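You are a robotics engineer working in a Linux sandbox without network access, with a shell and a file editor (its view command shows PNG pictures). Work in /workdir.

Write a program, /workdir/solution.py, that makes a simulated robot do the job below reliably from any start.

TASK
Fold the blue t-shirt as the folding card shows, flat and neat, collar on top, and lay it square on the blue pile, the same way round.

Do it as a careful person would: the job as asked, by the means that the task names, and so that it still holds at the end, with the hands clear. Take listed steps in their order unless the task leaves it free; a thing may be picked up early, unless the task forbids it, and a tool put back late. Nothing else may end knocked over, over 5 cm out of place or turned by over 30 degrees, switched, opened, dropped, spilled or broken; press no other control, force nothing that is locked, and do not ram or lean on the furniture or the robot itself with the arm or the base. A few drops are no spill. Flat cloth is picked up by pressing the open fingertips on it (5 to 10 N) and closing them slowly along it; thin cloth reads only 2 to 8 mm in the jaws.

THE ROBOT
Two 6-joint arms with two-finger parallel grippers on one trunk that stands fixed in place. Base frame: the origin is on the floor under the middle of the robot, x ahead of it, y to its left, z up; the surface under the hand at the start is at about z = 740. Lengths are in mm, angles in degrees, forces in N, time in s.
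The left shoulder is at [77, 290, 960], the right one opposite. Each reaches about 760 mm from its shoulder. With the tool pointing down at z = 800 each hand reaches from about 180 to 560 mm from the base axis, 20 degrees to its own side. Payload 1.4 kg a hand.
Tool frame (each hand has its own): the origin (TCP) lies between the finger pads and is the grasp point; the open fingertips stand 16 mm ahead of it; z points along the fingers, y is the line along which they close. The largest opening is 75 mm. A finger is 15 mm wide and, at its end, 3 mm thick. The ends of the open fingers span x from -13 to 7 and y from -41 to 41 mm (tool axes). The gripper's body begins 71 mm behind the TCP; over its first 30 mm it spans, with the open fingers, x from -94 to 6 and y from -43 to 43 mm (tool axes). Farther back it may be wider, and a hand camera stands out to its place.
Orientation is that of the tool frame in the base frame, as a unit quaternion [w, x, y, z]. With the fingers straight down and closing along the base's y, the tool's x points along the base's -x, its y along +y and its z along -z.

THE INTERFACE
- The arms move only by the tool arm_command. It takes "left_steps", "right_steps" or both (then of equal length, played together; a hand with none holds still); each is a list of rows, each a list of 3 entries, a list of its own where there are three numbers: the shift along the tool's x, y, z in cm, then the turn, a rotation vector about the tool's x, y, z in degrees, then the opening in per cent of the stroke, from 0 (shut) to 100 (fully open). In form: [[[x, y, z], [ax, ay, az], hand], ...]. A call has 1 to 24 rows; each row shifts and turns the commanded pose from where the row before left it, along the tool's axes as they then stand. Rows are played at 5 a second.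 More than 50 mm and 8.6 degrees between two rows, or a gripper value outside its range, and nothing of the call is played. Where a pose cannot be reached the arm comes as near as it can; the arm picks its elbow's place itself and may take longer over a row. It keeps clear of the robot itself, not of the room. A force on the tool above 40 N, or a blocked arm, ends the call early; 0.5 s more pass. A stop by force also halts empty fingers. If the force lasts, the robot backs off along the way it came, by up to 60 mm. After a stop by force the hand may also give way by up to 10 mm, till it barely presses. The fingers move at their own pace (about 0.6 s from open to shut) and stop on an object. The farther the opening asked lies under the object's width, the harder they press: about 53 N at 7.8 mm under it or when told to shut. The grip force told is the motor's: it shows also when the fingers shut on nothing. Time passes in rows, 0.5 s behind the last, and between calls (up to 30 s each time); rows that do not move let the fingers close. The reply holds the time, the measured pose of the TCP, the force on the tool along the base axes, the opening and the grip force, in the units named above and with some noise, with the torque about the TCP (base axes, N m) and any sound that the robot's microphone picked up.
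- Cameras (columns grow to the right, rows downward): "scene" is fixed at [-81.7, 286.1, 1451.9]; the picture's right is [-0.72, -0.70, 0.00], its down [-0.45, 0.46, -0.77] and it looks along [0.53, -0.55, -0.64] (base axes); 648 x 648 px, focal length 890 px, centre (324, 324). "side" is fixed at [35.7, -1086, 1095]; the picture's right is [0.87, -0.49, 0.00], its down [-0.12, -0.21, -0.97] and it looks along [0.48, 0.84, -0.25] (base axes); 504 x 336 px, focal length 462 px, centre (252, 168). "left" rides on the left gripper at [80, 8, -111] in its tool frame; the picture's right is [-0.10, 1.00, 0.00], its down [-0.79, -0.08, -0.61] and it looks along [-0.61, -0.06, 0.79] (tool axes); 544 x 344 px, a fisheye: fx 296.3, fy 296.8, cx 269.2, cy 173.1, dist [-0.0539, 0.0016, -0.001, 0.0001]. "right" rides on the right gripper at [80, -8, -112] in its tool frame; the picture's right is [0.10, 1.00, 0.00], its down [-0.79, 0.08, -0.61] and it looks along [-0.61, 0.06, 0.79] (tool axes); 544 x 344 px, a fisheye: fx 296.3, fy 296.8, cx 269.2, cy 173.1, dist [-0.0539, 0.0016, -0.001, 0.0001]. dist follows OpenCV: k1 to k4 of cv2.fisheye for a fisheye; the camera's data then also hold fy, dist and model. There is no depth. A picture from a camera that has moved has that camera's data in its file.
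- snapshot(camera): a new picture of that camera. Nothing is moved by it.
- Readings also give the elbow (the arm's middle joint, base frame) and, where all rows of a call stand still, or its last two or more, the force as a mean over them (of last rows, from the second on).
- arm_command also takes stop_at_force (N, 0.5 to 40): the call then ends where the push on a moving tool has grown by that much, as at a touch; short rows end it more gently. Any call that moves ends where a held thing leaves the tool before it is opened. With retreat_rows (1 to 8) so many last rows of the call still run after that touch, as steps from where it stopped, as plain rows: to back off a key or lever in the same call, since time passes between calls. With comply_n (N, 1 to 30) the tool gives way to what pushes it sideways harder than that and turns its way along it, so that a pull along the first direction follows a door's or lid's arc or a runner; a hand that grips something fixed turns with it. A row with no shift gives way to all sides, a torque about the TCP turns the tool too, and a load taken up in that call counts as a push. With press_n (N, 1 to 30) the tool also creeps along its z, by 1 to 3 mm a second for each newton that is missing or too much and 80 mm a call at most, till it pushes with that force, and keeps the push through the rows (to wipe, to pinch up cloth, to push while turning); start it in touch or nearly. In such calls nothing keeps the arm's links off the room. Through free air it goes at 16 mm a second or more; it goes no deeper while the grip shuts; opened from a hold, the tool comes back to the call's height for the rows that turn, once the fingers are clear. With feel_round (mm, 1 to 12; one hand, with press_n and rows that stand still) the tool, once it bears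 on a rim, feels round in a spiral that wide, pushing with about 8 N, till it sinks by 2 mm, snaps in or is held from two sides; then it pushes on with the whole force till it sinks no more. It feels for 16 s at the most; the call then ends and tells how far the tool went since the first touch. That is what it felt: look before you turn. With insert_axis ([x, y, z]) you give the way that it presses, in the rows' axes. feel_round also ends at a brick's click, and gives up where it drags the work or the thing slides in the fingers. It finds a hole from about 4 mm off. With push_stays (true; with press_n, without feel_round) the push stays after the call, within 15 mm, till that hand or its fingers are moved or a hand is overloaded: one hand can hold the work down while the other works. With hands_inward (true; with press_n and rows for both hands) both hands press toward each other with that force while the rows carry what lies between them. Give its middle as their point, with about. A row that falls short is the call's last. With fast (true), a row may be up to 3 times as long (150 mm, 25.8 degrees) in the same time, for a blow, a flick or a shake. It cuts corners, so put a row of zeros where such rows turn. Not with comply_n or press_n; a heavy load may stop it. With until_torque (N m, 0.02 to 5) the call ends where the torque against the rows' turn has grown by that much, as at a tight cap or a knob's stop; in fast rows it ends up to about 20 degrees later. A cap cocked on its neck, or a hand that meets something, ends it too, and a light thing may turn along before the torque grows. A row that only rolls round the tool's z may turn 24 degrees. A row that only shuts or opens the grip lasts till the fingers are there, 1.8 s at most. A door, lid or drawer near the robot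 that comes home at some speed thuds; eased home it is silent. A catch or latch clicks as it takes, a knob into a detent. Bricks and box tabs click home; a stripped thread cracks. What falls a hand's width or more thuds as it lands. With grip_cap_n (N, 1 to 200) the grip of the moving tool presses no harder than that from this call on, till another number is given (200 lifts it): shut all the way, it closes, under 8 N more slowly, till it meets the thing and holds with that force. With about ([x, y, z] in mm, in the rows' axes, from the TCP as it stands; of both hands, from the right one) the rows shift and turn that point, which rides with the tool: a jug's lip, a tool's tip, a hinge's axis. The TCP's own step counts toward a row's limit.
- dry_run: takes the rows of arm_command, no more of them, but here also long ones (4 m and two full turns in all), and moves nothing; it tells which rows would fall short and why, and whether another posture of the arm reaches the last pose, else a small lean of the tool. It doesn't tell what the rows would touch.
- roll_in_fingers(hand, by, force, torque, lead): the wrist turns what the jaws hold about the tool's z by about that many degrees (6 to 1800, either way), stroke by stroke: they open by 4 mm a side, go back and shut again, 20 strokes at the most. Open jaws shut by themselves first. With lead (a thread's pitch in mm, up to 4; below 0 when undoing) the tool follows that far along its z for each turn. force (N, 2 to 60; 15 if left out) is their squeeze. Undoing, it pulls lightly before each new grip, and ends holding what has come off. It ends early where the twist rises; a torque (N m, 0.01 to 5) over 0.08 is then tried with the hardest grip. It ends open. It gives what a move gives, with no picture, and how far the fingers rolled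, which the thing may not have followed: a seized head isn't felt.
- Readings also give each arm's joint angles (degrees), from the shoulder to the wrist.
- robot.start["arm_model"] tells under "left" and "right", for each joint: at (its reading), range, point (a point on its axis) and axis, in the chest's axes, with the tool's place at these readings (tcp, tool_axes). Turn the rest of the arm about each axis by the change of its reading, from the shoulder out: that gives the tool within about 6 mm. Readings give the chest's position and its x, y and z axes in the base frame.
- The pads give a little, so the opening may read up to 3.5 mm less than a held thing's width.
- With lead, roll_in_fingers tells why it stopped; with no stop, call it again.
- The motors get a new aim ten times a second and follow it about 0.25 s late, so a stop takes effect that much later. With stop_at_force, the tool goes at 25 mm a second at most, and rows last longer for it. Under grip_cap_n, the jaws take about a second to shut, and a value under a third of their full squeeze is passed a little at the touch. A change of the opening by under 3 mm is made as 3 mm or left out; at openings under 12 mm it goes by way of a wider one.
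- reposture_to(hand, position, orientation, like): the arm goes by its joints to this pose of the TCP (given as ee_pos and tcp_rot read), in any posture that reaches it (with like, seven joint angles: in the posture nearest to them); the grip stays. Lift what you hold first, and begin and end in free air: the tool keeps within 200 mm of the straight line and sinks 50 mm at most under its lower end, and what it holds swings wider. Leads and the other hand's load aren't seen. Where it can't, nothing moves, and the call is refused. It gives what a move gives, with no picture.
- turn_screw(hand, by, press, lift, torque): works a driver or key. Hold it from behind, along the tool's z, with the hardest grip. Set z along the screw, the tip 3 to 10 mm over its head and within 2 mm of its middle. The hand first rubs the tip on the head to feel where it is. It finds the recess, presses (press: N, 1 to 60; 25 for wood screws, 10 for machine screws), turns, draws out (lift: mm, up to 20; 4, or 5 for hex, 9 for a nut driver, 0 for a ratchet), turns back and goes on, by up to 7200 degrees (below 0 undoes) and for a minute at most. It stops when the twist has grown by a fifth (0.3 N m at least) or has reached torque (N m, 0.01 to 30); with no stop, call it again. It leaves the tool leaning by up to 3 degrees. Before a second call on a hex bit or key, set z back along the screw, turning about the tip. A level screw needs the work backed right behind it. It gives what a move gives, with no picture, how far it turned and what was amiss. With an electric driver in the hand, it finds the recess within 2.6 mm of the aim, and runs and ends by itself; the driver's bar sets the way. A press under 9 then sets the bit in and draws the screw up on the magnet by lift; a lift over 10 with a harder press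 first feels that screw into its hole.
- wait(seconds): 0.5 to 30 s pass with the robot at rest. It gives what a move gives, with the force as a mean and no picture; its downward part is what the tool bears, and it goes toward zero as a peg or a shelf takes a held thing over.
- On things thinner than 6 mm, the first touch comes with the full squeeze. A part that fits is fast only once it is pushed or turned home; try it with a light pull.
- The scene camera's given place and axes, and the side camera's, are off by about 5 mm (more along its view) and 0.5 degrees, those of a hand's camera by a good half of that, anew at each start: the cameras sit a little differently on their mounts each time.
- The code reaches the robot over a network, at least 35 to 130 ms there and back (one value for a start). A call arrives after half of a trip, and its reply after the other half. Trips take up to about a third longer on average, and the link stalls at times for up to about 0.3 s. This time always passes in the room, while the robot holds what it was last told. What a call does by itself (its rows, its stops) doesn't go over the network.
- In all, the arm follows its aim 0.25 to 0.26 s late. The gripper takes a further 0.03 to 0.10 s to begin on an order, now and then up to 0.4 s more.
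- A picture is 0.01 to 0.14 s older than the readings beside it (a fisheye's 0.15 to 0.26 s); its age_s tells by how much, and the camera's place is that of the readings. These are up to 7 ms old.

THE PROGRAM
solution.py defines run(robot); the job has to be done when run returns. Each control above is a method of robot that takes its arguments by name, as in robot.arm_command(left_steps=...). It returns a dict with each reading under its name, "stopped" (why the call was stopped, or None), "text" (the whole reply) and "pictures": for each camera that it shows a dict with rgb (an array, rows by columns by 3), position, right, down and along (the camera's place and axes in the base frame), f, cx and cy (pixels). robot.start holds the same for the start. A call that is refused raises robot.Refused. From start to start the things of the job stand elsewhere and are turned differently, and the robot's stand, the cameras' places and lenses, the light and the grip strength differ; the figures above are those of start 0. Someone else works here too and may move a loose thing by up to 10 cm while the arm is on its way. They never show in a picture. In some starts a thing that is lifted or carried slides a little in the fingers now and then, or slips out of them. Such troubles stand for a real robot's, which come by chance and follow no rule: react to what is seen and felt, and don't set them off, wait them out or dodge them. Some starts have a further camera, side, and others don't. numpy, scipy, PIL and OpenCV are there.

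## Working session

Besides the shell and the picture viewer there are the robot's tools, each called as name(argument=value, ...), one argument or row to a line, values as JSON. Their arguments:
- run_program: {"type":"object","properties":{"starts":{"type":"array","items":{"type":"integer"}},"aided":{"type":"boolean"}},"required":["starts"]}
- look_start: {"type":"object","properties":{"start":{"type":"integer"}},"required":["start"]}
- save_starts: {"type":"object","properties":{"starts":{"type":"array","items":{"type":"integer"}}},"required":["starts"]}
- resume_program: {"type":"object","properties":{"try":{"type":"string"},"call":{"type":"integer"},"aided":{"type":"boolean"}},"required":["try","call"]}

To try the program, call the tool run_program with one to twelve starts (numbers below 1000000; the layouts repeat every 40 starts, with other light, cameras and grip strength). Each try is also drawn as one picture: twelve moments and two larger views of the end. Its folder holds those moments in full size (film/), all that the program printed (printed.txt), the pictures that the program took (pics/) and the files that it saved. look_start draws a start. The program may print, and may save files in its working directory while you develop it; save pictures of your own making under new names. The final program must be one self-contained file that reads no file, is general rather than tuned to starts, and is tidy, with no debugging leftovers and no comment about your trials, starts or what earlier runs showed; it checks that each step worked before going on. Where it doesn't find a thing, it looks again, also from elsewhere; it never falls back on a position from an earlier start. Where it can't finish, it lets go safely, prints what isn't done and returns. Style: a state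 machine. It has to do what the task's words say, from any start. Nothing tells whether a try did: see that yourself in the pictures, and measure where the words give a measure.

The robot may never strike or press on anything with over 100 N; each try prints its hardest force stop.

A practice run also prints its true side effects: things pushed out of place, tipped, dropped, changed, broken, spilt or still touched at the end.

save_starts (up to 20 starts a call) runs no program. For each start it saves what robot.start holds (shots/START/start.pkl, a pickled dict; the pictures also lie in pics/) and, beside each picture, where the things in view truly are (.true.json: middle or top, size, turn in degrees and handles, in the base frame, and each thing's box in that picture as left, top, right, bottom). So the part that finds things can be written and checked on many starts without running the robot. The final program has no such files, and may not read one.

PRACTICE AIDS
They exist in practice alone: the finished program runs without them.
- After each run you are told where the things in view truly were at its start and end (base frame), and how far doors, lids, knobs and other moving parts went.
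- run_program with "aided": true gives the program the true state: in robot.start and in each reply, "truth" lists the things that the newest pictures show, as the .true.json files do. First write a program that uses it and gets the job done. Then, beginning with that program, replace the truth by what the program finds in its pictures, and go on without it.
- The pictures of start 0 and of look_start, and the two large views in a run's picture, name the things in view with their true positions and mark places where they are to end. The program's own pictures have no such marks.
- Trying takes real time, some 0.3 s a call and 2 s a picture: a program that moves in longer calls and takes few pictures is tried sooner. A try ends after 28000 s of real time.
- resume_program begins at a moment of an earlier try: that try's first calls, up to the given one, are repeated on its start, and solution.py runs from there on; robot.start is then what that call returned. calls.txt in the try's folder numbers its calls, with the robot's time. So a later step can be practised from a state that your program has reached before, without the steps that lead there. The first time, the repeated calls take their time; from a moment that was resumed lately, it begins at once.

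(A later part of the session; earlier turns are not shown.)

```bash
cd /workdir; cat prog/d_job.py
```

```text
# --------------------------------------------------------------------------
# Handling cloth
# --------------------------------------------------------------------------

# A pinch near an edge of the cloth: the inner finger lands depth inside the edge.
# borders are the lines along which the cloth is expected to end there, for a last look.
Grip = namedtuple("Grip", "edge inward depth opening angles borders", defaults=((),))
# How a cloth is pinched: its height loose and pressed, the push, how far the hand
# follows the outer finger (1 leaves the inner one still), and the least good opening.
Stuff = namedtuple("Stuff", "loose pressed force follow thinnest")
ONE_LAYER = Stuff(3, 2, 8.5, 1.0, EMPTY)
TWO_LAYERS = Stuff(10, 6, 10.0, 0.5, 2.4)
ALL_LAYERS = Stuff(25, 9, 10.0, 0.5, 4.0)
HEEL = 10.0        # a tilted finger touches this far behind the middle of its end
NEAREST = 236.0    # nearer to the trunk than this x, a hand can't pinch a hem


class Hands:
    """Pinching, laying over and pushing cloth on the table."""

    def __init__(self, arms, eyes):
        self.arms, self.eyes = arms, eyes

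    def approach(self, goals, weights=(1, 1, 1)):
        """Bring hands to their goals and a hand without one out of the way."""
        goals = {hand: goals.get(hand) or self.arms.parked(hand) for hand in HANDS}
        for _ in range(3):
            if self.arms.travel(goals, weights):
                return
            self.let_go()
        raise GiveUp("a hand was stopped on its way")

    def let_go(self, hands=HANDS, gap=36.0):
        """Open where the hands are and rise clear."""
        ways = {hand: self.arms.way[hand]._replace(force=NO_FORCE, gap=max(gap, self.arms.way[hand].gap)) for hand in hands}
        self.arms.move({hand: [way, way, way._replace(tip=way.tip + 70 * UP)] for hand, way in ways.items()})

    def edge_shift(self, hand, grip, level):
        """How far off its expected place the hand sees the cloth; None if its edge isn't there."""
        view, depths = self.eyes.view(hand), np.arange(-40.0, 41.0)
        normals, shifts = [], []
        for start, end in grip.borders:
            normal = toward(heading(end - start) + 90)
            normal *= np.sign(normal @ grip.inward)
            lines = mix(start, end, shares(24)[:, None])[:, None] + np.outer(depths, normal[:2])
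            cloth, shown = (view.sample(mask, lines, level) for mask in (view.cloth, view.shown))
            edges = np.cumsum(shown * 1 - cloth * 2, 1).argmax(1)
            found = [depths[at] + 0.5 for at, blue, seen in zip(edges, cloth, shown)
                     if 6 <= at < len(depths) - 7 and seen[at - 5:at + 7].all()
                     and blue[at + 1:].sum() > 0.8 * seen[at + 1:].sum()]
            if len(found) >= 6:
                normals.append(normal)
                shifts.append(np.median(found))
            elif not shifts:
                return None
        return np.linalg.pinv(normals) @ shifts

    def press(self, ways, force, weights):
        """Bear down on the cloth until each hand reads that force.  Gives the pushes that do it, or None."""
        pushes = {hand: force / 2 for hand in ways}
        for _ in range(4):
            paths = {}
            steps = int(max(norm(way.tip - self.arms.way[hand].tip) for hand, way in ways.items()) / 4) + 1
            for hand, way in ways.items():
                goal = way._replace(force=-pushes[hand] * UP)
                paths[hand] = [between(self.arms.way[hand], goal, share) for share in shares(steps)] + [goal] * 2
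            if not self.arms.move(paths, weights):
                return None
            missing = {hand: force - self.arms.force(hand)[2] for hand in ways}
            pushes = {hand: pushes[hand] + missing[hand] for hand in ways}
            if max(map(abs, missing.values())) < 2.5:
                break
        return pushes

    def pinch(self, grips, stuff, harder=0.0, weights=(4, 3, 8)):
        """Press the open fingertips on the cloth and close them along it.

        Gives how far each edge lay off its expected place, or None (with the hands clear) without a good hold.
        """
        arms, angles, closing = self.arms, {}, {}
        off = {hand: np.zeros(3) for hand in grips}
        for hand, grip in grips.items():
            lowest = grip.edge + grip.inward * grip.depth / 2 - 8 * UP
            angles[hand] = arms.reachable(hand, lowest, grip.angles, weights)[0]
            closing[hand] = toward(angles[hand][0] + 90) * np.sign(toward(angles[hand][0] + 90) @ grip.inward)

        def way(hand, height, shut=0.0, push=0.0):
            grip = grips[hand]
            depth = grip.depth - 1 - grip.opening / 2 * (1 - shut * stuff.follow)
            height += HEEL * abs(np.sin(np.radians(angles[hand][1])))
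            return Way(grip.edge + off[hand] + depth * closing[hand] + height * UP, angles[hand],
                       grip.opening * (1 - shut), -push * UP)

        def hover(hand, height):
            """As wide open as the trunk allows, for a free view."""
            above = way(hand, height)
            room = 2 * (above.tip[0] - NEAREST + 28) / max(abs(closing[hand][0]), 0.1)
            return above._replace(gap=np.clip(room, above.gap, OPEN))

        self.approach({hand: hover(hand, 80) for hand in grips}, weights)
        arms.move({hand: [hover(hand, stuff.loose + 20)] * 2 for hand in grips}, weights)
        arms.settle(grips, (1, 1, 0))
        for hand, grip in grips.items():
            if grip.borders:
                off[hand] = self.edge_shift(hand, grip, grip.edge[2] + stuff.loose / 2 + 1)
            if off[hand] is None:
                self.let_go(grips)
                return None
        arms.move({hand: [way(hand, stuff.loose + height) for height in (20, 17, 14)] for hand in grips}, weights)
        pushes = self.press({hand: way(hand, stuff.pressed) for hand in grips}, stuff.force + harder, weights)
        if pushes and arms.move({hand: [way(hand, stuff.pressed, shut, pushes[hand]) for shut in np.r_[0, shares(6), 1]]
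                                 for hand in grips}, weights):
            if all(arms.gap(hand) > max(EMPTY, stuff.thinnest - harder) for hand in grips):
                return off
        self.let_go(grips)
        return None

    def lay_over(self, goals, rise, flatten, count, release, weights=(1, 1, 1)):
        """Carry what is pinched in an arch to the goals and let it slide off the fingers there."""
        arms, paths, leaving = self.arms, {}, {}
        for hand, goal in goals.items():
            start = arms.way[hand]
            arms.trim[hand] = np.zeros(3)
            span = (goal.tip - start.tip) * [1, 1, 0]
            paths[hand] = []
            for share in shares(count):
                height = rise * norm(span) / 2 * np.sin(np.pi * share)
                height *= 1 - flatten * max(0, 2 * ease(share) - 1) ** 0.7
                paths[hand].append(Way(mix(start.tip, goal.tip, ease(share)) + height * UP,
                                       mix(start.angles, goal.angles, share), 0))
            leaving[hand] = [(goal.tip + onward * unit(span) + up * UP, gap) for onward, up, gap in release]
        starts = {hand: arms.way[hand]._replace(force=NO_FORCE) for hand in goals}
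        if not (arms.move(paths, weights) and all(arms.gap(hand) > EMPTY for hand in goals)):
            self.put_back(starts)
            return False
        arms.move({hand: [Way(tip, arms.way[hand].angles, gap) for tip, gap in leaving[hand]] for hand in goals},
                  weights)
        return True

    def put_back(self, starts):
        """After a slip: lay what is still held back where it was taken, and let go."""
        if any(self.arms.gap(hand) > EMPTY for hand in starts):
            paths = {}
            for hand, start in starts.items():
                here = self.arms.way[hand]
                paths[hand] = [Way(mix(here.tip, start.tip + 8 * UP, share) + 40 * np.sin(np.pi * share) * UP,
                                   mix(here.angles, start.angles, share), 0) for share in shares(12)]
            self.arms.move(paths)
        self.let_go(starts)

    def push(self, start, goal, spots, stuff, force, gap, count, tilt=0.0):
        """Press open hands on the cloth and slide it from one frame to another.

        spots holds each hand's u, v and yaw in the moving frame.
        """
        weights = (3, 2, 4)

        def way(hand, frame, height, push=0.0, drag=0.0):
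            u, v, yaw = spots[hand]
            onward = unit(goal(u, v) - start(u, v)) * min(1, norm(goal(u, v) - start(u, v)) / 40)
            return Way(frame(u, v, height), (frame.angle + yaw, tilt, 0), gap, drag * onward - push * UP)

        self.approach({hand: way(hand, start, stuff.loose + 70) for hand in spots}, weights)
        frames = [start.towards(goal, (share + ease(share)) / 2) for share in shares(count)] + [goal]
        self.arms.move({hand: [way(hand, start, stuff.loose + 5)] for hand in spots}, weights)
        pushes = self.press({hand: way(hand, start, stuff.pressed) for hand in spots}, force, weights)
        if pushes:
            self.arms.move({hand: [way(hand, frame, stuff.pressed, pushes[hand], 0.6 * force) for frame in frames]
                            for hand in spots}, weights)
        self.let_go(spots)


# --------------------------------------------------------------------------
# The job
# --------------------------------------------------------------------------

CUFF = (335.0, 252.5)                # where a sleeve is taken, as u, v
CREASE = {1: ((0.0, 68.0), (400.0, 90.0)), -1: ((0.0, 70.0), (400.0, 92.0))}  # the line over which it is laid
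HEM_OPENING, HEM_HEIGHT = 36, 33
HEM_DEPTH, HEM_END = 41.0, 414.0     # the hem is taken so far in, and laid at this u
FLAP_RELEASE = ((4, 0, 10), (10, 0, 22), (16, 0, 32), (24, 6, 32), (30, 25, 32), (30, 70, 32))
HEM_RELEASE = ((3, 0, 10), (9, 2, 20), (16, 5, 28), (24, 12, 28), (22, 35, 28), (0, 70, 28))
TURN_FORCE = 8.0
LAY = dict(follow=0.5, lean=0, release=((0, 0, 0, 12), (0, 0, 0, 24), (2, 6, 3, 36), (4, 24, 20, 36), (4, 40, 80, 36)),
           inset=22, opening=44, depth=32, tilt=(34, 28), taut=6, far=122, near=-94, arc=0.1, dip=30, low=20,
           end_tilt=(40, 28), top_tilt=(50, 28), count=18)


class Job:
    """The states of the job.  Each is a method that returns the next one, or None at the end."""

    def __init__(self, robot):
        self.arms = Arms(robot)
        self.eyes = Eyes(robot, self.arms)
        self.hands = Hands(self.arms, self.eyes)
        self.tries = Counter()
        self.left_to_do = ["fold the sides in", "fold the hem up", "lay the shirt on the pile"]
        self.shirt = self.bundle = self.pile = None
        self.folded, self.widths = (), {}
        self.size = FOLDED_SIZE
        self.free = self.table_edge = self.stray = self.stage = None

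    def attempt(self, what, limit):
        """Count an attempt; gives the number of earlier ones."""
        self.tries[what] += 1
        if self.tries[what] > limit:
            raise GiveUp("could not " + what)
        return self.tries[what] - 1

    def done(self, step):
        if step in self.left_to_do:
            self.left_to_do.remove(step)

    # ---- Finding things

    def survey(self):
        """Find the spread shirt, the pile and the free table, and learn the cameras' errors."""
        attempt = self.attempt("find the shirt and the pile", 5)
        near_edge, middle = ((240, 0), (330, 0), (240, -120), (240, 120), (420, 0))[attempt]
        views = self.eyes.overview(near_edge, middle, 230)
        everywhere = np.ones(MAP_CELLS.shape[:2], bool)
        shirt, score = TopMap(views).search(shirt_outline(), range(-44, 45, 4), everywhere)
        if score < 0.55:
            return self.survey
        shirt = self.calibrate(views, shirt, (45, 28, 14, 7))
        self.shirt = shirt = self.calibrate(views + self.eyes.side_views(shirt(220, 0)), shirt, (24, 12, 6))
        under_shirt = TopMap.covered(shirt.place(shirt_outline()), 12)
        aside = ~TopMap.covered(shirt.place(shirt_outline()), 90)
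        raised = TopMap(views, TABLE + PILE_HEIGHT / 2)
        raised.cloth &= ~under_shirt
        pile, score = raised.search(folded_outline(), range(-40, 41, 5), aside & (MAP_CELLS[..., 0] < 620))
        if score < 0.45:
            return self.survey
        self.pile = self.fit_pile(views, pile)
        top = TopMap(views)
        self.table_edge = self.front_edge(top.wood)
        in_front = shirt.local(MAP_CELLS)[..., 0] < 60
        self.free = (top.wood | under_shirt | in_front) & ~TopMap.covered(self.pile.place(folded_outline()), 10)
        return self.draw_near

    def calibrate(self, views, shirt, gates):
        """Learn the joints' and the cameras' errors from the spread shirt.  Gives its frame."""
        x, errors = fit_solid(views, lambda x: shirt_solid(shirt.moved(*x)), (30, 30, 5), UNKNOWN_VIEW, gates, trust=6)
        self.eyes.learn(views, errors)
        return shirt.moved(*x)

    @staticmethod
    def fit_pile(views, guess):
        x = fit_solid(views, lambda x: pile_solid(guess.moved(*x)), (25, 25, 10))[0]
        return Frame(guess(x[0], x[1]), guess.angle + x[2], TABLE + PILE_HEIGHT)

    @staticmethod
    def front_edge(wood):
        """A frame on the table's front edge, with u pointing onto the table."""
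        wood = cv2.morphologyEx(wood.astype(np.uint8), cv2.MORPH_OPEN, np.ones((3, 3))) > 0
        columns = np.nonzero(wood.any(0))[0]
        fronts = MAP_CELLS[wood.argmax(0)[columns], columns]
        best = None, -1
        for angle in np.arange(-25, 25.1, 0.5):
            depth = fronts @ toward(angle)[:2]
            support = np.sum(depth < depth.min() + 7)
            if support > best[1]:
                best = Frame(toward(angle) * (depth.min() + 3), angle), support
        return best[0]

    def inspect_shirt(self):
        """See where the shirt lies and which of its sides are in."""
        attempt = self.attempt("fold the sides in", 14)
        views = self.eyes.overview(self.shirt.origin[0], self.shirt(200, 0)[1] + 40 * (attempt % 3 - 1) * (attempt > 4))
        top = TopMap(views)
        top.cloth &= ~TopMap.covered(self.pile.place(folded_outline()), 40)
        nearby = norm(MAP_CELLS - self.shirt.origin[:2]) < 140
        angles = self.shirt.angle + np.arange(-18, 19, 3)
        matches = {sides: top.search(shirt_outline(sides), angles, nearby) for sides in ((), (1,), (-1,), (1, -1))}
        self.folded = max(matches, key=lambda sides: matches[sides][1])
        guess, score = matches[self.folded]
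        if score < 0.45:
            return self.inspect_shirt
        x = fit_solid(views, lambda x: shirt_solid(guess.moved(*x[:3]), self.folded, 92 + x[3:5], 92 + x[5:7]),
                      (20, 15, 4, 10, 10, 10, 10), trust=2)[0]
        self.shirt, self.widths = guess.moved(*x[:3]), {1: 92 + x[3:5], -1: 92 + x[5:7]}
        self.stray = self.stray_point(top)
        if self.stray is not None:
            return self.tuck_in
        if len(self.folded) < 2:
            return self.fold_side
        self.done("fold the sides in")
        return self.make_room if self.hem_room() < 0 else self.fold_hem

    def stray_point(self, top):
        """u, v of the cloth that sticks out farthest from a folded side, if any does."""
        cloth = cv2.morphologyEx(top.cloth.astype(np.uint8), cv2.MORPH_OPEN, np.ones((3, 3)))
        patch = cv2.connectedComponents(cloth)[1]
        under_strip = TopMap.covered(self.shirt.place(shirt_outline((1, -1))))
        points = self.shirt.local(MAP_CELLS[patch == np.bincount(patch[under_strip & (cloth > 0)]).argmax()])
        points = points[np.isin(np.sign(points[:, 1]), self.folded) & (abs(points[:, 1]) < 280)
                        & (abs(points[:, 0] - SHIRT_LENGTH / 2) < SHIRT_LENGTH / 2 + 40)]
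        out = points[abs(points[:, 1]) > mix(108, 120, points[:, 0] / SHIRT_LENGTH)]
        if len(out) < 6:
            return None
        tips = out[abs(out[:, 1]) > abs(out[:, 1]).max() - 8]
        return tips[norm(tips - np.median(tips, 0)).argmin()]

    # ---- Folding

    @staticmethod
    def reach(shirt, u, v):
        """How far the arm that has farther to go must reach for the point u, v of its own side."""
        return max(norm((shirt(u, side * v) - SHOULDER[HAND_ON[side]])[:2]) for side in (1, -1))

    def strain(self, shirt):
        """By how much folding the sleeves would overstretch an arm, with the shirt in this place."""
        return max(self.reach(shirt, CUFF[0], 235) - 565, self.reach(shirt, CUFF[0], -60) - 655)

    def draw_near(self):
        """Slide the spread shirt over the free table, if it lies too far off to be folded well."""
        shirt, outline = self.shirt, shirt_outline()
        if self.strain(shirt) < 18:
            return self.fold_side
        blocked = ~(self.free | TopMap.covered(shirt.place(outline), 35))

        def cost(goal):
            return max(self.strain(goal), -5) + norm(goal.origin - shirt.origin) / 8 + abs(goal.angle - shirt.angle) / 2

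        def fits(goal):
            border = goal.place(outline)
            return (self.table_edge.local(border)[:, 0].min() > 5 and border[:, 0].min() > 170
                    and np.sum(TopMap.covered(border, 35) & blocked) < 12)

        goals = [Frame(shirt.origin + (dx, dy, 0), shirt.angle + angle)
                 for dx in range(-100, 1, 10) for dy in range(-100, 101, 10) for angle in range(-12, 13, 4)]
        goal = next(filter(fits, sorted(goals, key=cost)), shirt)
        if cost(goal) > cost(shirt) - 8:
            return self.fold_side
        self.hands.push(shirt, goal, {hand: (30, 130 * SIDE[hand], -60 * SIDE[hand]) for hand in HANDS},
                        ONE_LAYER, 4.5, 60, 10)
        self.shirt = goal
        return self.inspect_shirt

    def fold_side(self):
        """Take a sleeve by its cuff and lay it over; the side of the shirt follows it."""
        side = 1 if -1 in self.folded else -1
        hand, shirt = HAND_ON[side], self.shirt
        retries = self.attempt("fold the %s sleeve in" % hand, 4)
        grip = Grip(shirt(CUFF[0], side * CUFF[1]), -side * shirt.v, 22 + 3 * retries, 34,
                    (shirt.angle + 15 * side, 0, 0), [shirt.place(HALF_SHIRT[at:at + 2] * [1, side]) for at in (3, 5)])
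        off = self.hands.pinch({hand: grip}, ONE_LAYER, retries / 2, (2, 1, 8))
        if off:
            tip = self.across_crease(self.arms.way[hand].tip - off[hand], side) + off[hand]
            goal = Way(np.r_[tip[:2], TABLE + 10], (shirt.angle - 15 * side, 0, 0), 0)
            self.hands.lay_over({hand: goal}, 0.75, 0.4, 12, FLAP_RELEASE)
        return self.inspect_shirt

    def across_crease(self, point, side):
        start, end = (self.shirt(u, side * v) for u, v in CREASE[side])
        across = np.cross(UP, unit(end - start))
        return point - 2 * across * dot(point - start, across)

    def tuck_in(self):
        """Lay a corner that stayed out over onto the strip."""
        retries = self.attempt("tuck in what sticks out", 4)
        (u, v), shirt = self.stray, self.shirt
        side = int(np.sign(v))
        hand = HAND_ON[side]
        grip = Grip(shirt(np.clip(u, 14, 400), v), -side * shirt.v, 30, 36, (shirt.angle, 0, 0))
        held = self.hands.pinch({hand: grip}, ONE_LAYER._replace(loose=8, follow=0.5), retries / 2, (2, 1, 8))
        if held:
            goal = Way(self.across_crease(self.arms.way[hand].tip, side) + 10 * UP, grip.angles, 0)
            self.hands.lay_over({hand: goal}, 0.8, 0.0, 9, FLAP_RELEASE)
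        return self.inspect_shirt

    def hem_room(self):
        """How much nearer to the trunk the hem could lie and still be pinched."""
        return min(self.shirt(HEM_DEPTH - HEM_OPENING / 2, v)[0] for v in (-70, 70)) - NEAREST

    def make_room(self):
        """Slide the strip away from the trunk, by its far end."""
        self.attempt("make room at the hem", 3)
        goal = self.shirt.moved(18 - self.hem_room(), 0)
        self.hands.push(self.shirt, goal, {hand: (300, 62 * SIDE[hand], -90 * SIDE[hand]) for hand in HANDS},
                        TWO_LAYERS._replace(loose=25), 4.5, 60, 8, 30)
        self.shirt = goal
        return self.inspect_shirt

    def fold_hem(self):
        """Take the hem's corners with both hands and lay them at the collar."""
        retries = self.attempt("fold the hem up", 5)
        shirt, left, right = self.shirt, self.widths[1], self.widths[-1]
        middle, apart = (left - right) / 2, np.clip((left[0] + right[0]) / 2 - 24, 64, 80)
        grips = {HAND_ON[side]: Grip(shirt(0, middle[0] + side * apart), shirt.u, HEM_DEPTH, HEM_OPENING,
                                     (shirt.angle - 90 * side, 30, 0), [shirt.place(np.array([(0, 20 * side), (0, 80 * side)]))])
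                 for side in (1, -1)}
        if not self.hands.pinch(grips, TWO_LAYERS, retries * 0.8):
            return self.inspect_shirt
        pull = min(1.1 * (self.reach(shirt, HEM_END - HEM_DEPTH, apart) - 575), self.hem_room() + 8)
        if pull > 12:
            ways = {hand: self.arms.way[hand]._replace(force=NO_FORCE) for hand in HANDS}
            self.arms.move({hand: [way._replace(tip=way.tip + 12 * UP - pull * share * shirt.u)
                                   for share in np.linspace(0, 1, 7)] for hand, way in ways.items()}, (2, 3, 1))
            shirt = self.shirt = shirt.moved(-pull, 0)
        goals = {HAND_ON[side]: Way(shirt(HEM_END - HEM_DEPTH, middle[1] + side * apart, HEM_HEIGHT),
                                    (shirt.angle - 90 * side, 30, 15 * side), 0) for side in (1, -1)}
        if not self.hands.lay_over(goals, 0.75, 0.0, 16, HEM_RELEASE, (2, 3, 1)):
            return self.inspect_shirt
        self.bundle = shirt.moved(SHIRT_LENGTH - FOLDED_SIZE[0] / 2, middle.mean())
        return self.inspect_bundle

    # ---- Turning the bundle round and laying it on the pile

    def inspect_bundle(self):
        """Measure the folded shirt, and see whether it lies ready to be taken by its fold."""
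        attempt = self.attempt("turn the folded shirt round", 12)
        views = self.eyes.overview(self.bundle.origin[0] - 150, self.bundle.origin[1] + 30 * (attempt > 5), 190)
        top = TopMap(views, TABLE + 12)
        top.cloth &= ~TopMap.covered(self.pile.place(folded_outline()), 20)
        guess, score = top.search(folded_outline(self.size), self.bundle.angle + np.arange(-40, 41, 4),
                                  norm(MAP_CELLS - self.bundle.origin[:2]) < 140)
        if score < 0.45:
            return self.inspect_bundle
        x = fit_solid(views, lambda x: bundle_solid(guess.moved(*x[:3]), self.size + x[3:]), (20, 20, 10, 20, 15, 15))[0]
        self.bundle, self.size = guess.moved(*x[:3]), self.size + x[3:]
        self.done("fold the hem up")
        self.stage = self.turning_place()
        if abs(wrap(self.bundle.angle - 180)) < 14 and norm(self.bundle.origin - self.stage) < 45:
            return self.find_pile
        return self.turn_bundle

    def turning_place(self):
        """A place between the arms with room to turn the folded shirt."""
        radius = norm(self.size[:2]) / 2
        places = MAP_CELLS[::2, ::2].reshape(-1, 2)
        places = places[norm(places - (400, -20)) < 200]
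        room = np.minimum(signed_distance(self.pile.place(folded_outline()), places) - 30,
                          self.table_edge.local(places)[:, 0] - 10)
        cost = norm(places - (400, -20)) + 5 * np.maximum(radius - room, 0)
        return np.r_[places[cost.argmin()], TABLE]

    def turn_bundle(self):
        """Slide the folded shirt to that place, or turn it there, under a flat-pressed open hand."""
        bundle = self.bundle
        hand = min(HANDS, key=lambda hand: norm(bundle.origin - SHOULDER[hand]))
        far = norm(bundle.origin - self.stage) > 60
        angle = 0 if far else np.clip(wrap(180 - bundle.angle) * 1.05, -100, 100)
        outward = heading(self.stage - SHOULDER[hand])
        self.bundle = Frame(self.stage, bundle.angle + angle)
        self.hands.push(bundle, self.bundle, {hand: (0, 0, outward - angle / 2 - bundle.angle)},
                        ALL_LAYERS._replace(loose=35, pressed=12), 5 if far else TURN_FORCE, OPEN,
                        max(10, int(abs(angle) / 6)))
        self.bundle = Frame(self.stage, bundle.angle + 0.85 * angle)
        return self.inspect_bundle

    def pile_views(self):
        """The pile as the fixed camera sees it, and from two places above it."""
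        hand = HAND_ON[int(np.sign(self.pile.origin[1]))]
        views = [self.eyes.view("scene")]
        for v in (-55 * SIDE[hand], 55 * SIDE[hand]):
            tip = self.pile(-90, v, 185)
            tip[0] = max(tip[0], 240)
            self.hands.approach({hand: Way(tip, (self.pile.angle / 2, 0, 0), OPEN)})
            views.append(self.eyes.view(hand))
        return views

    def find_pile(self):
        """Measure the pile from near by."""
        self.attempt("find the pile", 6)
        views = self.pile_views()
        top = TopMap(views, TABLE + PILE_HEIGHT / 2)
        top.cloth &= ~TopMap.covered(self.bundle.place(folded_outline(self.size)), 20)
        guess, score = top.search(folded_outline(), self.pile.angle + np.arange(-24, 25, 4),
                                  norm(MAP_CELLS - self.pile.origin[:2]) < 160)
        if score < 0.45:
            return self.find_pile
        expected, self.pile = self.pile, self.fit_pile(views, guess)
        return self.find_pile if norm(self.pile.origin - expected.origin) > 45 else self.lay_on_pile

    def lay_on_pile(self):
        """Lift the folded shirt by the corners of its fold, so that it hangs, and lay it down print up."""
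        retries = self.attempt("pick up the folded shirt", 5)
        arms, bundle, pile, length, P = self.arms, self.bundle, self.pile, self.size[0], LAY
        angle, end = wrap(bundle.angle + 180), -1
        corner = self.size[1] / 2 - P["inset"]
        grips = {HAND_ON[side]: Grip(bundle(-length / 2, -side * corner), bundle.u, P["depth"] + 5 * retries, P["opening"] + 3 * retries,
                                     (angle - 90 * side, tilt, P["lean"] * side),
                                     [bundle.place(np.array([(-length / 2, -side * 15), (-length / 2, -side * corner)]))])
                 for side, tilt in zip((1, -1), P["tilt"])}
        if not self.hands.pinch(grips, ALL_LAYERS._replace(follow=P["follow"] + 0.3 * (retries % 2)), retries * 0.5):
            return self.inspect_bundle
        starts = {hand: arms.way[hand]._replace(force=NO_FORCE) for hand in HANDS}
        middle = (starts["left"].tip + starts["right"].tip) / 2
        apart = norm(starts["left"].tip - starts["right"].tip) / 2 + P["taut"]
        arms.trim = {hand: np.zeros(3) for hand in HANDS}

        def carry(points, gap=0.0):
            """points: middle between the hands, heading of the fold, the hands' tilts."""
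            paths = {HAND_ON[side]: [Way(place + side * apart * toward(heading + 90),
                                         (heading - 90 * side, tilts[k], 0), gap) for place, heading, tilts in points]
                     for k, side in enumerate((1, -1))}
            return arms.move(paths, (1.5, 1, 1)) and all(arms.gap(hand) > EMPTY for hand in HANDS)

        lifted = middle - end * 90 * bundle.u + 310 * UP
        above = pile(P["far"], 0, length + 22)
        if not (carry([(middle - end * 90 * (1 - np.cos(s * np.pi / 2)) * bundle.u + 310 * s * UP, angle, P["tilt"])
                       for s in shares(9)])
                and carry([(mix(lifted, above, ease(s)), mix(angle, pile.angle, ease(s)), mix(P["tilt"], P["top_tilt"], s))
                           for s in shares(16)])):
            self.hands.put_back(starts)
            return self.inspect_bundle
        self.hanging()
        path = []
        for s in np.r_[0, shares(P["count"])]:
            back = mix(s, np.sin(s * np.pi / 2), P["arc"])
            up = mix(1 - s, np.cos(s * np.pi / 2), P["arc"])
            path.append((pile(mix(P["far"], P["near"], back), 0, mix(P["low"], length - 8 - P["dip"], up)),
                         pile.angle, mix(P["top_tilt"], P["end_tilt"], s)))
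        carry([(pile(P["far"], 0, length), pile.angle, P["top_tilt"])] + path)
        self.hanging()
        arms.move({hand: [arms.way[hand]._replace(
            tip=arms.way[hand].tip + end * back * pile.u + out * SIDE[hand] * pile.v + up * UP, gap=gap)
            for back, out, up, gap in P["release"]]
            for hand in HANDS}, (1.5, 1, 1))
        return self.inspect_pile

    def hanging(self):
        pass

    def inspect_pile(self):
        self.hands.approach({})
        self.pile_views()
        self.done("lay the shirt on the pile")
        return None


def run(robot):
    job = Job(robot)
    state = job.survey
    try:
        while state:
            state = state()
    except (GiveUp, robot.Refused) as reason:
        print("Stopping:", reason)
        job.hands.let_go()
    job.arms.travel({hand: job.arms.parked(hand) for hand in HANDS})
    print("Not done: " + "; ".join(job.left_to_do) if job.left_to_do else "The shirt is folded and on the pile.")
```

```bash
cd /workdir; cat prog/z_dev.py; cat var/v24.py; cat tools/mk.sh; cat tools/t24.py; cat tools/dv.py | head -80
```

```text
# ======================= development wrapper =======================
import os, sys, pickle, time, traceback
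np.set_printoptions(precision=1, suppress=True, linewidth=220)
LOG=open('log.txt','a') if 'runs' in os.getcwd() else sys.stdout
def log(*a): print(re.sub(r' +',' ',' '.join(str(x) for x in a).replace('. ',' ').replace('.]',']')).replace('[ ','['),file=LOG,flush=True)
START=int(re.findall(r'start(\d+)',os.getcwd())[-1]); SAVE='runs' in os.getcwd()
class Spy:
    def __init__(s,robot): s.robot=robot; s.start=robot.start; s.Refused=robot.Refused; s.n=0; s.tag='first'; s.truth={}; s.see(robot.start); s.t0=time.time(); s.time=0
    def see(s,r):
        for t in r.get('truth') or []:
            if 'neck' in t: s.truth['shirt']=t
            elif 'folded' in t['name']: s.truth[int(round((t['centre'][2]-750)/21))]=t
    def arm_command(s,**k):
        r=s.robot.arm_command(**k); s.n+=1; s.time=r['time_s']; return r
    def snapshot(s,camera,tag=None):
        r=s.robot.snapshot(camera=camera); s.n+=1; s.see(r)
        if SAVE: pickle.dump(dict(r['pictures'][camera],truth=dict(s.truth)),open('p_%s_%s_%03d.pkl'%(tag or s.tag,camera,s.n),'wb'))
        return r
def cloth_in(F,tag):
    t=SPY.truth.get('shirt')
    if not t: return
    f=lambda p:np.r_[F.local(np.array(p,float)),p[2]-F.origin[2]].round().astype(int).tolist()
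    log('  T',tag,'own',[f(p) for p in t['own_corners']],'neck',f(t['neck']),'corners',[f(p)[:2] for p in t['corners']],'top',round(t['top_z']-F.origin[2]))
def true_pile():
    t=SPY.truth.get(2); return t and Frame(t['centre'],t['yaw']+90,802)
_play=Arms.play
def play(s,aims):
    who=[f.name for f in traceback.extract_stack()[:-1] if f.name not in('move','<lambda>','play','<dictcomp>')][-1]; hands=list(aims[0]); ok=_play(s,aims); r=s.reading
    o=' #%d %s t%.0f'%(SPY.n,who,r['time_s'])
    for h in hands:
        w=s.way[h]; f=s.felt(h); o+=' | %s %s A%s e%s r%s F%s g%.1f'%(h[0],w.tip.round(),np.round(w.angles),(f.tip-w.tip).round(),(f.angles-w.angles).round(),np.round(r[h+'_ft_force']),s.gap(h))
    log(o,'' if ok else 'CUT'); return ok
Arms.play=play
_cmd=Spy.arm_command
def cmd(s,**k):
    r=_cmd(s,**k)
    for l in r['text'].split('\n'):
        if 'out of reach' in l or l.startswith('stopped'): log('  !',l[:200])
    return r
Spy.arm_command=cmd
_shift=Hands.edge_shift
def shift(s,hand,*a):
    tag=SPY.tag; SPY.tag='hover'; v=_shift(s,hand,*a); SPY.tag=tag; log('  shift',hand,v); return v
Hands.edge_shift=shift
_search=TopMap.search
def search(s,*a):
    f,sc=_search(s,*a); log('  search',f.origin[:2],round(f.angle),'%.2f'%sc); return f,sc
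TopMap.search=search
def hanging(s):
    s.hang=getattr(s,'hang',0)+1; tag='hang' if s.hang%2 else 'lay'; SPY.snapshot('scene',tag); P=true_pile()
    if P: cloth_in(P,tag); log('  tips',[np.r_[P.local(s.arms.felt(h).tip),s.arms.felt(h).tip[2]-802].round() for h in HANDS])
Job.hanging=hanging
def report(job,name):
    if name=='survey': log('  errors',*job.eyes.error.values(),'edge',job.table_edge and (job.table_edge.origin[:2],job.table_edge.angle),'strain',job.shirt and round(job.strain(job.shirt)))
    if name in('survey','inspect_shirt') and job.shirt: log('  shirt',job.shirt.origin[:2],round(job.shirt.angle,1),job.folded,job.widths,getattr(job,'stray',None)); cloth_in(job.shirt,name)
    if name=='inspect_bundle': log('  bundle',job.bundle.origin[:2],round(job.bundle.angle,1),job.size); cloth_in(job.bundle,name)
    P=true_pile()
    if name in('survey','find_pile') and job.pile: log('  pile',job.pile.origin[:2],round(job.pile.angle,1),'ERR',P and (P.local(job.pile.origin),round(job.pile.angle-P.angle,1)))
    if name=='inspect_pile' and P: cloth_in(P,'FINAL'); log('  piles',[(SPY.truth[k]['centre'],SPY.truth[k]['yaw']) for k in(2,1,0) if k in SPY.truth])
RESUME=None; STOP=None
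def variant(): pass
def run(robot):
    global SPY
    SPY=Spy(robot); job=Job(SPY); name='survey'; variant()
    if RESUME:
        run_,call=RESUME[START]; d=pickle.load(open('/workdir/runs/%s_start%d/s_%03d.pkl'%(run_,START,call),'rb')); SPY.n=call; SPY.truth=d['truth']; name=d['name']
        for o,k in((job,'job'),(job.arms,'arms'),(job.eyes,'eyes')): o.__dict__.update(restore(d[k]))
    try:
        while name:
            if SAVE: pickle.dump(dict(name=name,truth=SPY.truth,job=store(job,'arms','eyes','hands'),arms=store(job.arms,'robot'),eyes=store(job.eyes,'robot','arms')),open('s_%03d.pkl'%SPY.n,'wb'))
            SPY.tag=name; log('==',name,'call',SPY.n,'t%.0f real%.0f'%(SPY.time,time.time()-SPY.t0)); nxt=getattr(job,name)(); report(job,name)
            name=nxt and nxt.__name__
            if STOP and name in STOP.split(): break
    except (GiveUp,robot.Refused) as reason: log('GIVEUP',reason); job.hands.let_go()
    except Exception: log('CRASH',traceback.format_exc())
    job.arms.travel({hand:job.arms.parked(hand) for hand in HANDS}); log('END t%.0f real%.0f'%(SPY.time,time.time()-SPY.t0),job.left_to_do)
    for c in('scene','side'):
        if c in robot.start['pictures']: SPY.snapshot(c,'end')
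def store(o,*skip):
    f=lambda v:('Frame',v.origin,v.angle) if isinstance(v,Frame) else ('Way',tuple(v)) if isinstance(v,Way) else {k:f(x) for k,x in v.items()} if type(v) is dict else v
    return {k:f(v) for k,v in o.__dict__.items() if k not in skip}
def restore(v):
    if type(v) is dict: return {k:restore(x) for k,x in v.items()}
    if type(v) is tuple and len(v) and isinstance(v[0],str): return Frame(v[1],v[2],v[1][2]) if v[0]=='Frame' else Way(*v[1]) if v[0]=='Way' else v
    return v
_hang=Job.hanging
def hanging(s):
    _hang(s)
    for h in HANDS: SPY.snapshot(h,'hang' if s.hang%2 else 'lay')
Job.hanging=hanging
_pinch=Hands.pinch
def pinch(s,grips,stuff,*a):
    _let=s.let_go
    def shots():
        if len(grips)>1:
            for h in grips: SPY.snapshot(h,'held')
    s.let_go=lambda *a:(shots(),_let(*a))
    try: r=_pinch(s,grips,stuff,*a)
    finally: del s.let_go
    if r: shots()
    return r
Hands.pinch=pinch
PLAN={0:(0,22,6),3:(0,30,2),7:(1,30,2),17:(1,22,2),23:(0,22,2),24:(1,30,6),25:(0,30,6),28:(1,22,6),29:(1,30,2),34:(0,30,2),38:(0,22,2),4:(1,22,2)}
def variant():
    global HEM_OPENING,HEM_DEPTH,HEM_HEIGHT,TWO_LAYERS
    a,inset,taut=PLAN[START]; log('VARIANT',a,inset,taut)
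    if a==1: HEM_OPENING,HEM_DEPTH,HEM_HEIGHT=44,36.,30; TWO_LAYERS=Stuff(10,6,10.,1.,2.0)
    LAY.update(inset=inset,taut=taut)
    if inset>25: LAY.update(tilt=(38,34),end_tilt=(42,34),top_tilt=(50,34))
#!/bin/bash
# mk.sh [variant file]: dev build;  mk.sh final: the plain program
cd /workdir; if [ "$1" = final ]; then cat prog/[a-d]_*.py > solution.py; else cat prog/[a-d]_*.py prog/z_dev.py $1 > solution.py; fi; python3 -m py_compile solution.py
# t24.py runs : fold pinch vs skew
import re,sys,glob,numpy as np
for run in sys.argv[1:]:
  for d in sorted(glob.glob(f'/workdir/runs/{run}_start*'),key=lambda d:int(d.split('start')[1])):
    T=open(d+'/log.txt').read(); B=T.split('== ')
    for i,blk in enumerate(B):
        if not blk.startswith('lay_on_pile') or 'T lay' not in blk: continue
        L=[l for l in blk.split('\n') if re.match(r' #\d+ (pinch|carry)',l)]; k=[j for j,l in enumerate(L) if 'carry' in l][0]
        gaps=['/'.join(re.findall(r' g([\d.]+)',l)) for l in L[k-1:]]; e=re.findall(r' e\[([^\]]*)\]',L[k-1]); F=re.findall(r' F\[([^\]]*)\]',L[k])
        l=re.search(r'T lay own (\[\[.*?\]\]) neck (\[.*?\]) corners (\[\[.*?\]\])',blk); own,neck,C=(np.array(eval(g)) for g in l.groups())
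        far=C[C[:,0]>0]; far=far[np.argsort(far[:,1])]
        print(run,d.split('start')[1],T.split('\n')[0][8:20] if 'VARIANT' in T else '','|',*gaps,e,'F',F,'neck',neck[:2],'dL',far[-1,0]-far[0,0],'hem',own[:2,:2].mean(0))
# helpers to rebuild Views from a dev run
import sys,time; sys.path.insert(0,'/workdir/tools'); from common import *
exec(''.join(open(f'/workdir/prog/{n}.py').read() for n in('a_base','b_arms','c_eyes','d_job')))
_z=open('/workdir/prog/z_dev.py').read(); exec(_z[_z.index('def restore'):])
def states(run,s): return [(int(f[-7:-4]),pickle.load(open(f,'rb'))) for f in sorted(glob.glob(f'/workdir/runs/{run}_start{s}/s_*.pkl'))]
def pics(run,s,a=0,b=999): return [(int(f[-7:-4]),f.split('_')[-2],f) for f in sorted(glob.glob(f'/workdir/runs/{run}_start{s}/p_*.pkl'),key=lambda f:f[-7:]) if a<int(f[-7:-4])<=b]
def levers(h,tcp,R):
    J=Posture(h,tcp+R@FINGERTIP,hand_angles(R),np.zeros(6)).jacobian(); return np.vstack([R.T@J[3:],R.T@np.radians(J[:3])])
def mkview(f,cam,error):
    p=pickle.load(open(f,'rb'))
    if cam in HANDS:
        sg=SIDE[cam]; M=np.array([[-.10*sg,1,0],[-.79,-.08*sg,-.61],[-.61,-.06*sg,.79]]); R=Rotation.from_matrix(np.array([p['right'],p['down'],p['along']]).T@M).as_matrix(); piv=p['position']-R@np.array([80,8*sg,-111.5]),R
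    else: piv=np.array(p['position']),np.eye(3)
    fg=FINGER_HULL+(0,75/2,0); v=View(cam,p,*piv,levers(cam,*piv) if cam in HANDS else np.zeros((6,0)),(fg,fg*[1,-1,1]) if cam in HANDS else ()); v.correct(error[cam]); return v
COL={'left':(0,0,255),'right':(0,200,0),'scene':(255,0,255)}
def plan(views,F,level,polys=(),R=(-40,490,-280,280),k=1.):
    im=np.full((int((R[1]-R[0])*k),int((R[3]-R[2])*k),3),255,np.uint8); px=lambda q:np.c_[(R[3]-q[:,1])*k,(R[1]-q[:,0])*k].round().astype(np.int32)
    for p in polys: cv2.polylines(im,[px(F.local(p))],1,(170,170,170))
    for v in views:
        for x,y in px(F.local(v.on_level(v.rim,level))):
            if 0<=y<im.shape[0] and 0<=x<im.shape[1]: im[y,x]=COL[v.camera]
    t=views[0].lens['truth'].get('shirt')
    if t:
        for p in px(F.local(np.array(t['corners']+[t['neck']]))): cv2.drawMarker(im,tuple(map(int,p)),(0,0,0),cv2.MARKER_CROSS,7)
    return im
def shot(v,H):
    im=v.lens['rgb'][:,:,::-1]; im=im[::-1,::-1] if v.camera in HANDS else im
    return cv2.resize(np.ascontiguousarray(im),(im.shape[1]*H//im.shape[0],H),interpolation=cv2.INTER_AREA)
def grid(rows,out):
    rows=[np.hstack([np.pad(i,((0,max(j.shape[0] for j in r)-i.shape[0]),(0,0),(0,0))) for i in r]) for r in rows]; w=max(r.shape[1] for r in rows)
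    cv2.imwrite(out,np.vstack([np.pad(r,((0,0),(0,w-r.shape[1]),(0,0))) for r in rows]))
def overlay(v,pts,H=344,gain=True):
    im=v.lens['rgb'][:,:,::-1].astype(np.float32); im=np.ascontiguousarray(np.clip(im*(min(2.5,200/np.percentile(im.max(2),85)) if gain else 1),0,255).astype(np.uint8))
    c=dict(v.lens,position=v.origin,right=v.axes[0],down=v.axes[1],along=v.axes[2])
    for u in proj(c,pts):
        if abs(u).max()<2000: cv2.circle(im,tuple(int(round(x)) for x in u),1,(0,255,255),-1)
    if len(v.rim):
        for u in proj(c,v.origin+v.rim@v.axes*100).round().astype(int):
            if 0<=u[1]<im.shape[0] and 0<=u[0]<im.shape[1]: im[u[1],u[0]]=(0,0,255)
    im=im[::-1,::-1] if v.camera in HANDS else im
    return cv2.resize(np.ascontiguousarray(im),(im.shape[1]*H//im.shape[0],H),interpolation=cv2.INTER_AREA)
def dense(poly,z,step=10):
    return np.array([np.r_[mix(a,b,s),z] for a,b in zip(poly,np.roll(poly,-1,0)) for s in shares(int(norm(b-a)/step)+1)])
```

View /workdir/start0/pics/000_scene.png

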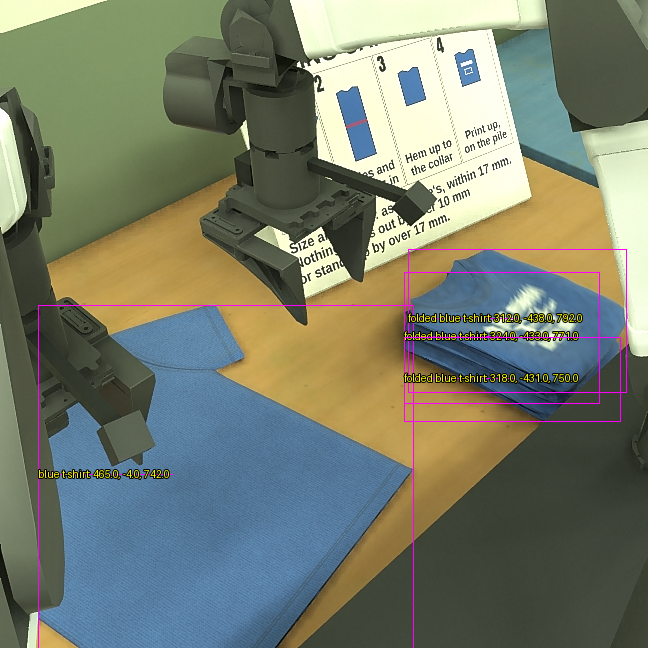

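```bash
cd /workdir; cat tools/top.py; cat tools/pv.py; python3 tools/top.py v/a1.png $(for s in 3 7 17 23 24 25 28 29 34 38 4; do echo 024:$s; done); grep -h "T FINAL" runs/024_start*/log.txt | cut -c1-220
```

```text
# top.py out run:start[:k] ... : rectified views of the laid shirt (right half from the 2nd hand view, left half from the first)
import sys; sys.path.insert(0,'/workdir/tools'); from dv import *
ims=[]; K=float(os.environ.get('K',1.0)); N=int(os.environ.get('N',4))
for a in sys.argv[2:]:
    run,s,k=(a.split(':')+['-1'])[:3]; st=states(run,s); idx=[i for i,x in enumerate(st) if x[1]['name']=='inspect_pile']
    if not idx or int(k)>=len(idx): continue
    i=idx[int(k)]; n,d=st[i]; J=restore(d['job']); err=restore(d['eyes'])['error']; P=J['pile']
    vs=[mkview(f,c,err) for _,c,f in pics(run,s,n,st[i+1][0] if i+1<len(st) else 999) if 'inspect_pile' in f and c in HANDS][:2]
    uu,vv=np.meshgrid(np.arange(150,-150,-1/K),np.arange(140,-140,-1/K),indexing='ij'); cells=P.place(np.dstack([uu,vv])); acc=[]
    for v in vs:
        px=v.pixels(np.dstack([cells,np.full(uu.shape,P.origin[2]+15)])); im=cv2.remap(v.lens['rgb'][:,:,::-1].copy(),px[...,0],px[...,1],cv2.INTER_CUBIC).astype(np.float32)
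        acc.append((np.clip(im*min(2.5,205/np.percentile(im.max(2),85)),0,255),v.sample(v.shown,cells,P.origin[2]+15),P.local(v.origin)[1]))
    acc.sort(key=lambda t:-t[2]); useL=np.where(acc[0][1]&acc[1][1],vv>0,acc[0][1]); im=np.ascontiguousarray(np.where(useL[...,None],acc[0][0],acc[1][0]).astype(np.uint8))
    px=lambda q:np.c_[(140-q[:,1])*K,(150-q[:,0])*K].round().astype(np.int32)
    T=vs[-1].lens['truth']; B=Frame(T[2]['centre'],T[2]['yaw']+90) if 2 in T else P
    cv2.polylines(im,[px(P.local(B.place(np.array([(-114.5,-94.5),(114.5,-94.5),(114.5,94.5),(-114.5,94.5)]))))],1,(0,255,255))
    if 'shirt' in T:
        for p in px(P.local(np.array(T['shirt']['corners']+[T['shirt']['neck']]))): cv2.drawMarker(im,tuple(map(int,p)),(0,0,255),cv2.MARKER_CROSS,7)
    F=find_print(vs,P)
    if F and os.environ.get('PRINT'): cv2.polylines(im,[px(P.local(F.place(np.array([(-40,-55),(40,-55),(40,55),(-40,55)]))))],1,(0,255,0))
    cv2.putText(im,a,(3,13),0,.45,(0,0,0),1); ims.append(im)
grid([ims[i:i+N] for i in range(0,len(ims),N)],sys.argv[1])
# pv.py out H run 'starts' tag[:k] ... : one row per tag; hand pictures are turned upright and cropped; scene pictures cropped round the pile (or CTR)
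import sys; sys.path.insert(0,'/workdir/tools'); from common import *
out,H,run=sys.argv[1],int(sys.argv[2]),sys.argv[3]; rows=[]; crop=[float(x) for x in os.environ.get('CROP','.15,.85,.2,1').split(',')]
for group in sys.argv[4].split('/'):
  for tag in sys.argv[5:]:
    ims=[]; t,k=(tag.split(':')+['-1'])[:2]
    for s in group.split():
        fs=sorted(glob.glob(f'/workdir/runs/{run}_start{s}/p_{t}*.pkl'),key=lambda f:f[-7:]); W=int(H*544*(crop[1]-crop[0])/344/(crop[3]-crop[2]))
        if not -len(fs)<=int(k)<len(fs): ims.append(np.zeros((H,W,3),np.uint8)); continue
        c=pickle.load(open(fs[int(k)],'rb')); im=c['rgb'][:,:,::-1]; c={k:np.array(v) if isinstance(v,(list,tuple)) else v for k,v in c.items()}
        if c.get('model')=='fisheye': im=im[::-1,::-1]; h,w=im.shape[:2]; im=im[int(crop[2]*h):int(crop[3]*h),int(crop[0]*w):int(crop[1]*w)]
        else:
            ctr=np.array(truth(int(s)%40)[1][0]['centre'])+[0,0,float(os.environ.get('DZ',70))]; u=proj(c,ctr); r=c['f']*float(os.environ.get('RAD',170))/np.linalg.norm(ctr-c['position'])
            im=cv2.getRectSubPix(np.ascontiguousarray(im),(int(2*r*W/H),int(2*r)),(float(u[0]),float(u[1])))
        im=cv2.resize(im,(W,H),interpolation=cv2.INTER_AREA if im.shape[0]>H else cv2.INTER_CUBIC).astype(np.float32); im=np.clip(im*min(2,215/np.percentile(im[...,0:3].max(2),85)),0,255).astype(np.uint8)
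        cv2.putText(im,f'{s} {tag}',(3,13),0,.45,(0,255,255),1); ims.append(im)
    rows.append(np.hstack(ims))
w=max(r.shape[1] for r in rows); cv2.imwrite(out,np.vstack([np.pad(r,((0,0),(0,w-r.shape[1]),(0,0))) for r in rows]))
 T FINAL own [[51, 31, 3], [57, -54, 13], [19, 63, 16], [29, -48, 28]] neck [85, 24, 2] corners [[-115, -69], [92, -67], [93, 79], [-112, 72]] top 47
 T FINAL own [[38, 54, 5], [35, -95, 28], [71, 31, 4], [35, -42, 17]] neck [95, 24, 2] corners [[-110, -76], [92, -97], [74, 112], [-123, 74]] top 34
 T FINAL own [[69, 89, 4], [34, -76, 17], [43, 33, 11], [51, -41, 9]] neck [100, -30, 2] corners [[-117, -77], [78, -118], [94, 91], [-101, 85]] top 38
 T FINAL own [[59, 51, 8], [79, -79, 9], [28, 44, 23], [13, -74, 25]] neck [76, -29, 10] corners [[-106, -79], [59, -116], [59, 85], [-111, 78]] top 40
 T FINAL own [[60, 58, 2], [57, -87, 4], [62, 23, 3], [61, -47, 21]] neck [102, -17, 2] corners [[78, -113], [105, 83], [-105, 79], [-110, -69]] top 40
 T FINAL own [[37, 44, 11], [45, -79, 7], [54, 23, 1], [33, -65, 31]] neck [107, -3, 2] corners [[90, -113], [106, 79], [-106, 83], [-116, -72]] top 38
 T FINAL own [[81, 41, 5], [53, -54, 7], [18, 54, 15], [31, -60, 27]] neck [92, -2, 2] corners [[78, -91], [92, 89], [-103, 86], [-115, -82]] top 36
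 T FINAL own [[68, 5, 3], [41, -48, 5], [59, 53, 7], [52, -78, 11]] neck [110, -28, 2] corners [[101, -108], [106, 64], [-95, 56], [-109, -73]] top 46
 T FINAL own [[56, 56, 11], [77, -95, 7], [-23, 76, 10], [11, -43, 17]] neck [72, 39, 10] corners [[-105, -83], [77, -95], [59, 110], [-116, 85]] top 42
 T FINAL own [[61, 81, 10], [45, -117, -23], [36, 28, 6], [29, -24, 10]] neck [98, 24, 2] corners [[-112, -81], [82, -96], [85, 104], [-118, 98]] top 34
 T FINAL own [[56, 44, 2], [61, -54, 12], [50, 42, 19], [28, -54, 25]] neck [85, 15, 2] corners [[-116, -76], [83, -97], [66, 102], [-121, 74]] top 36
```

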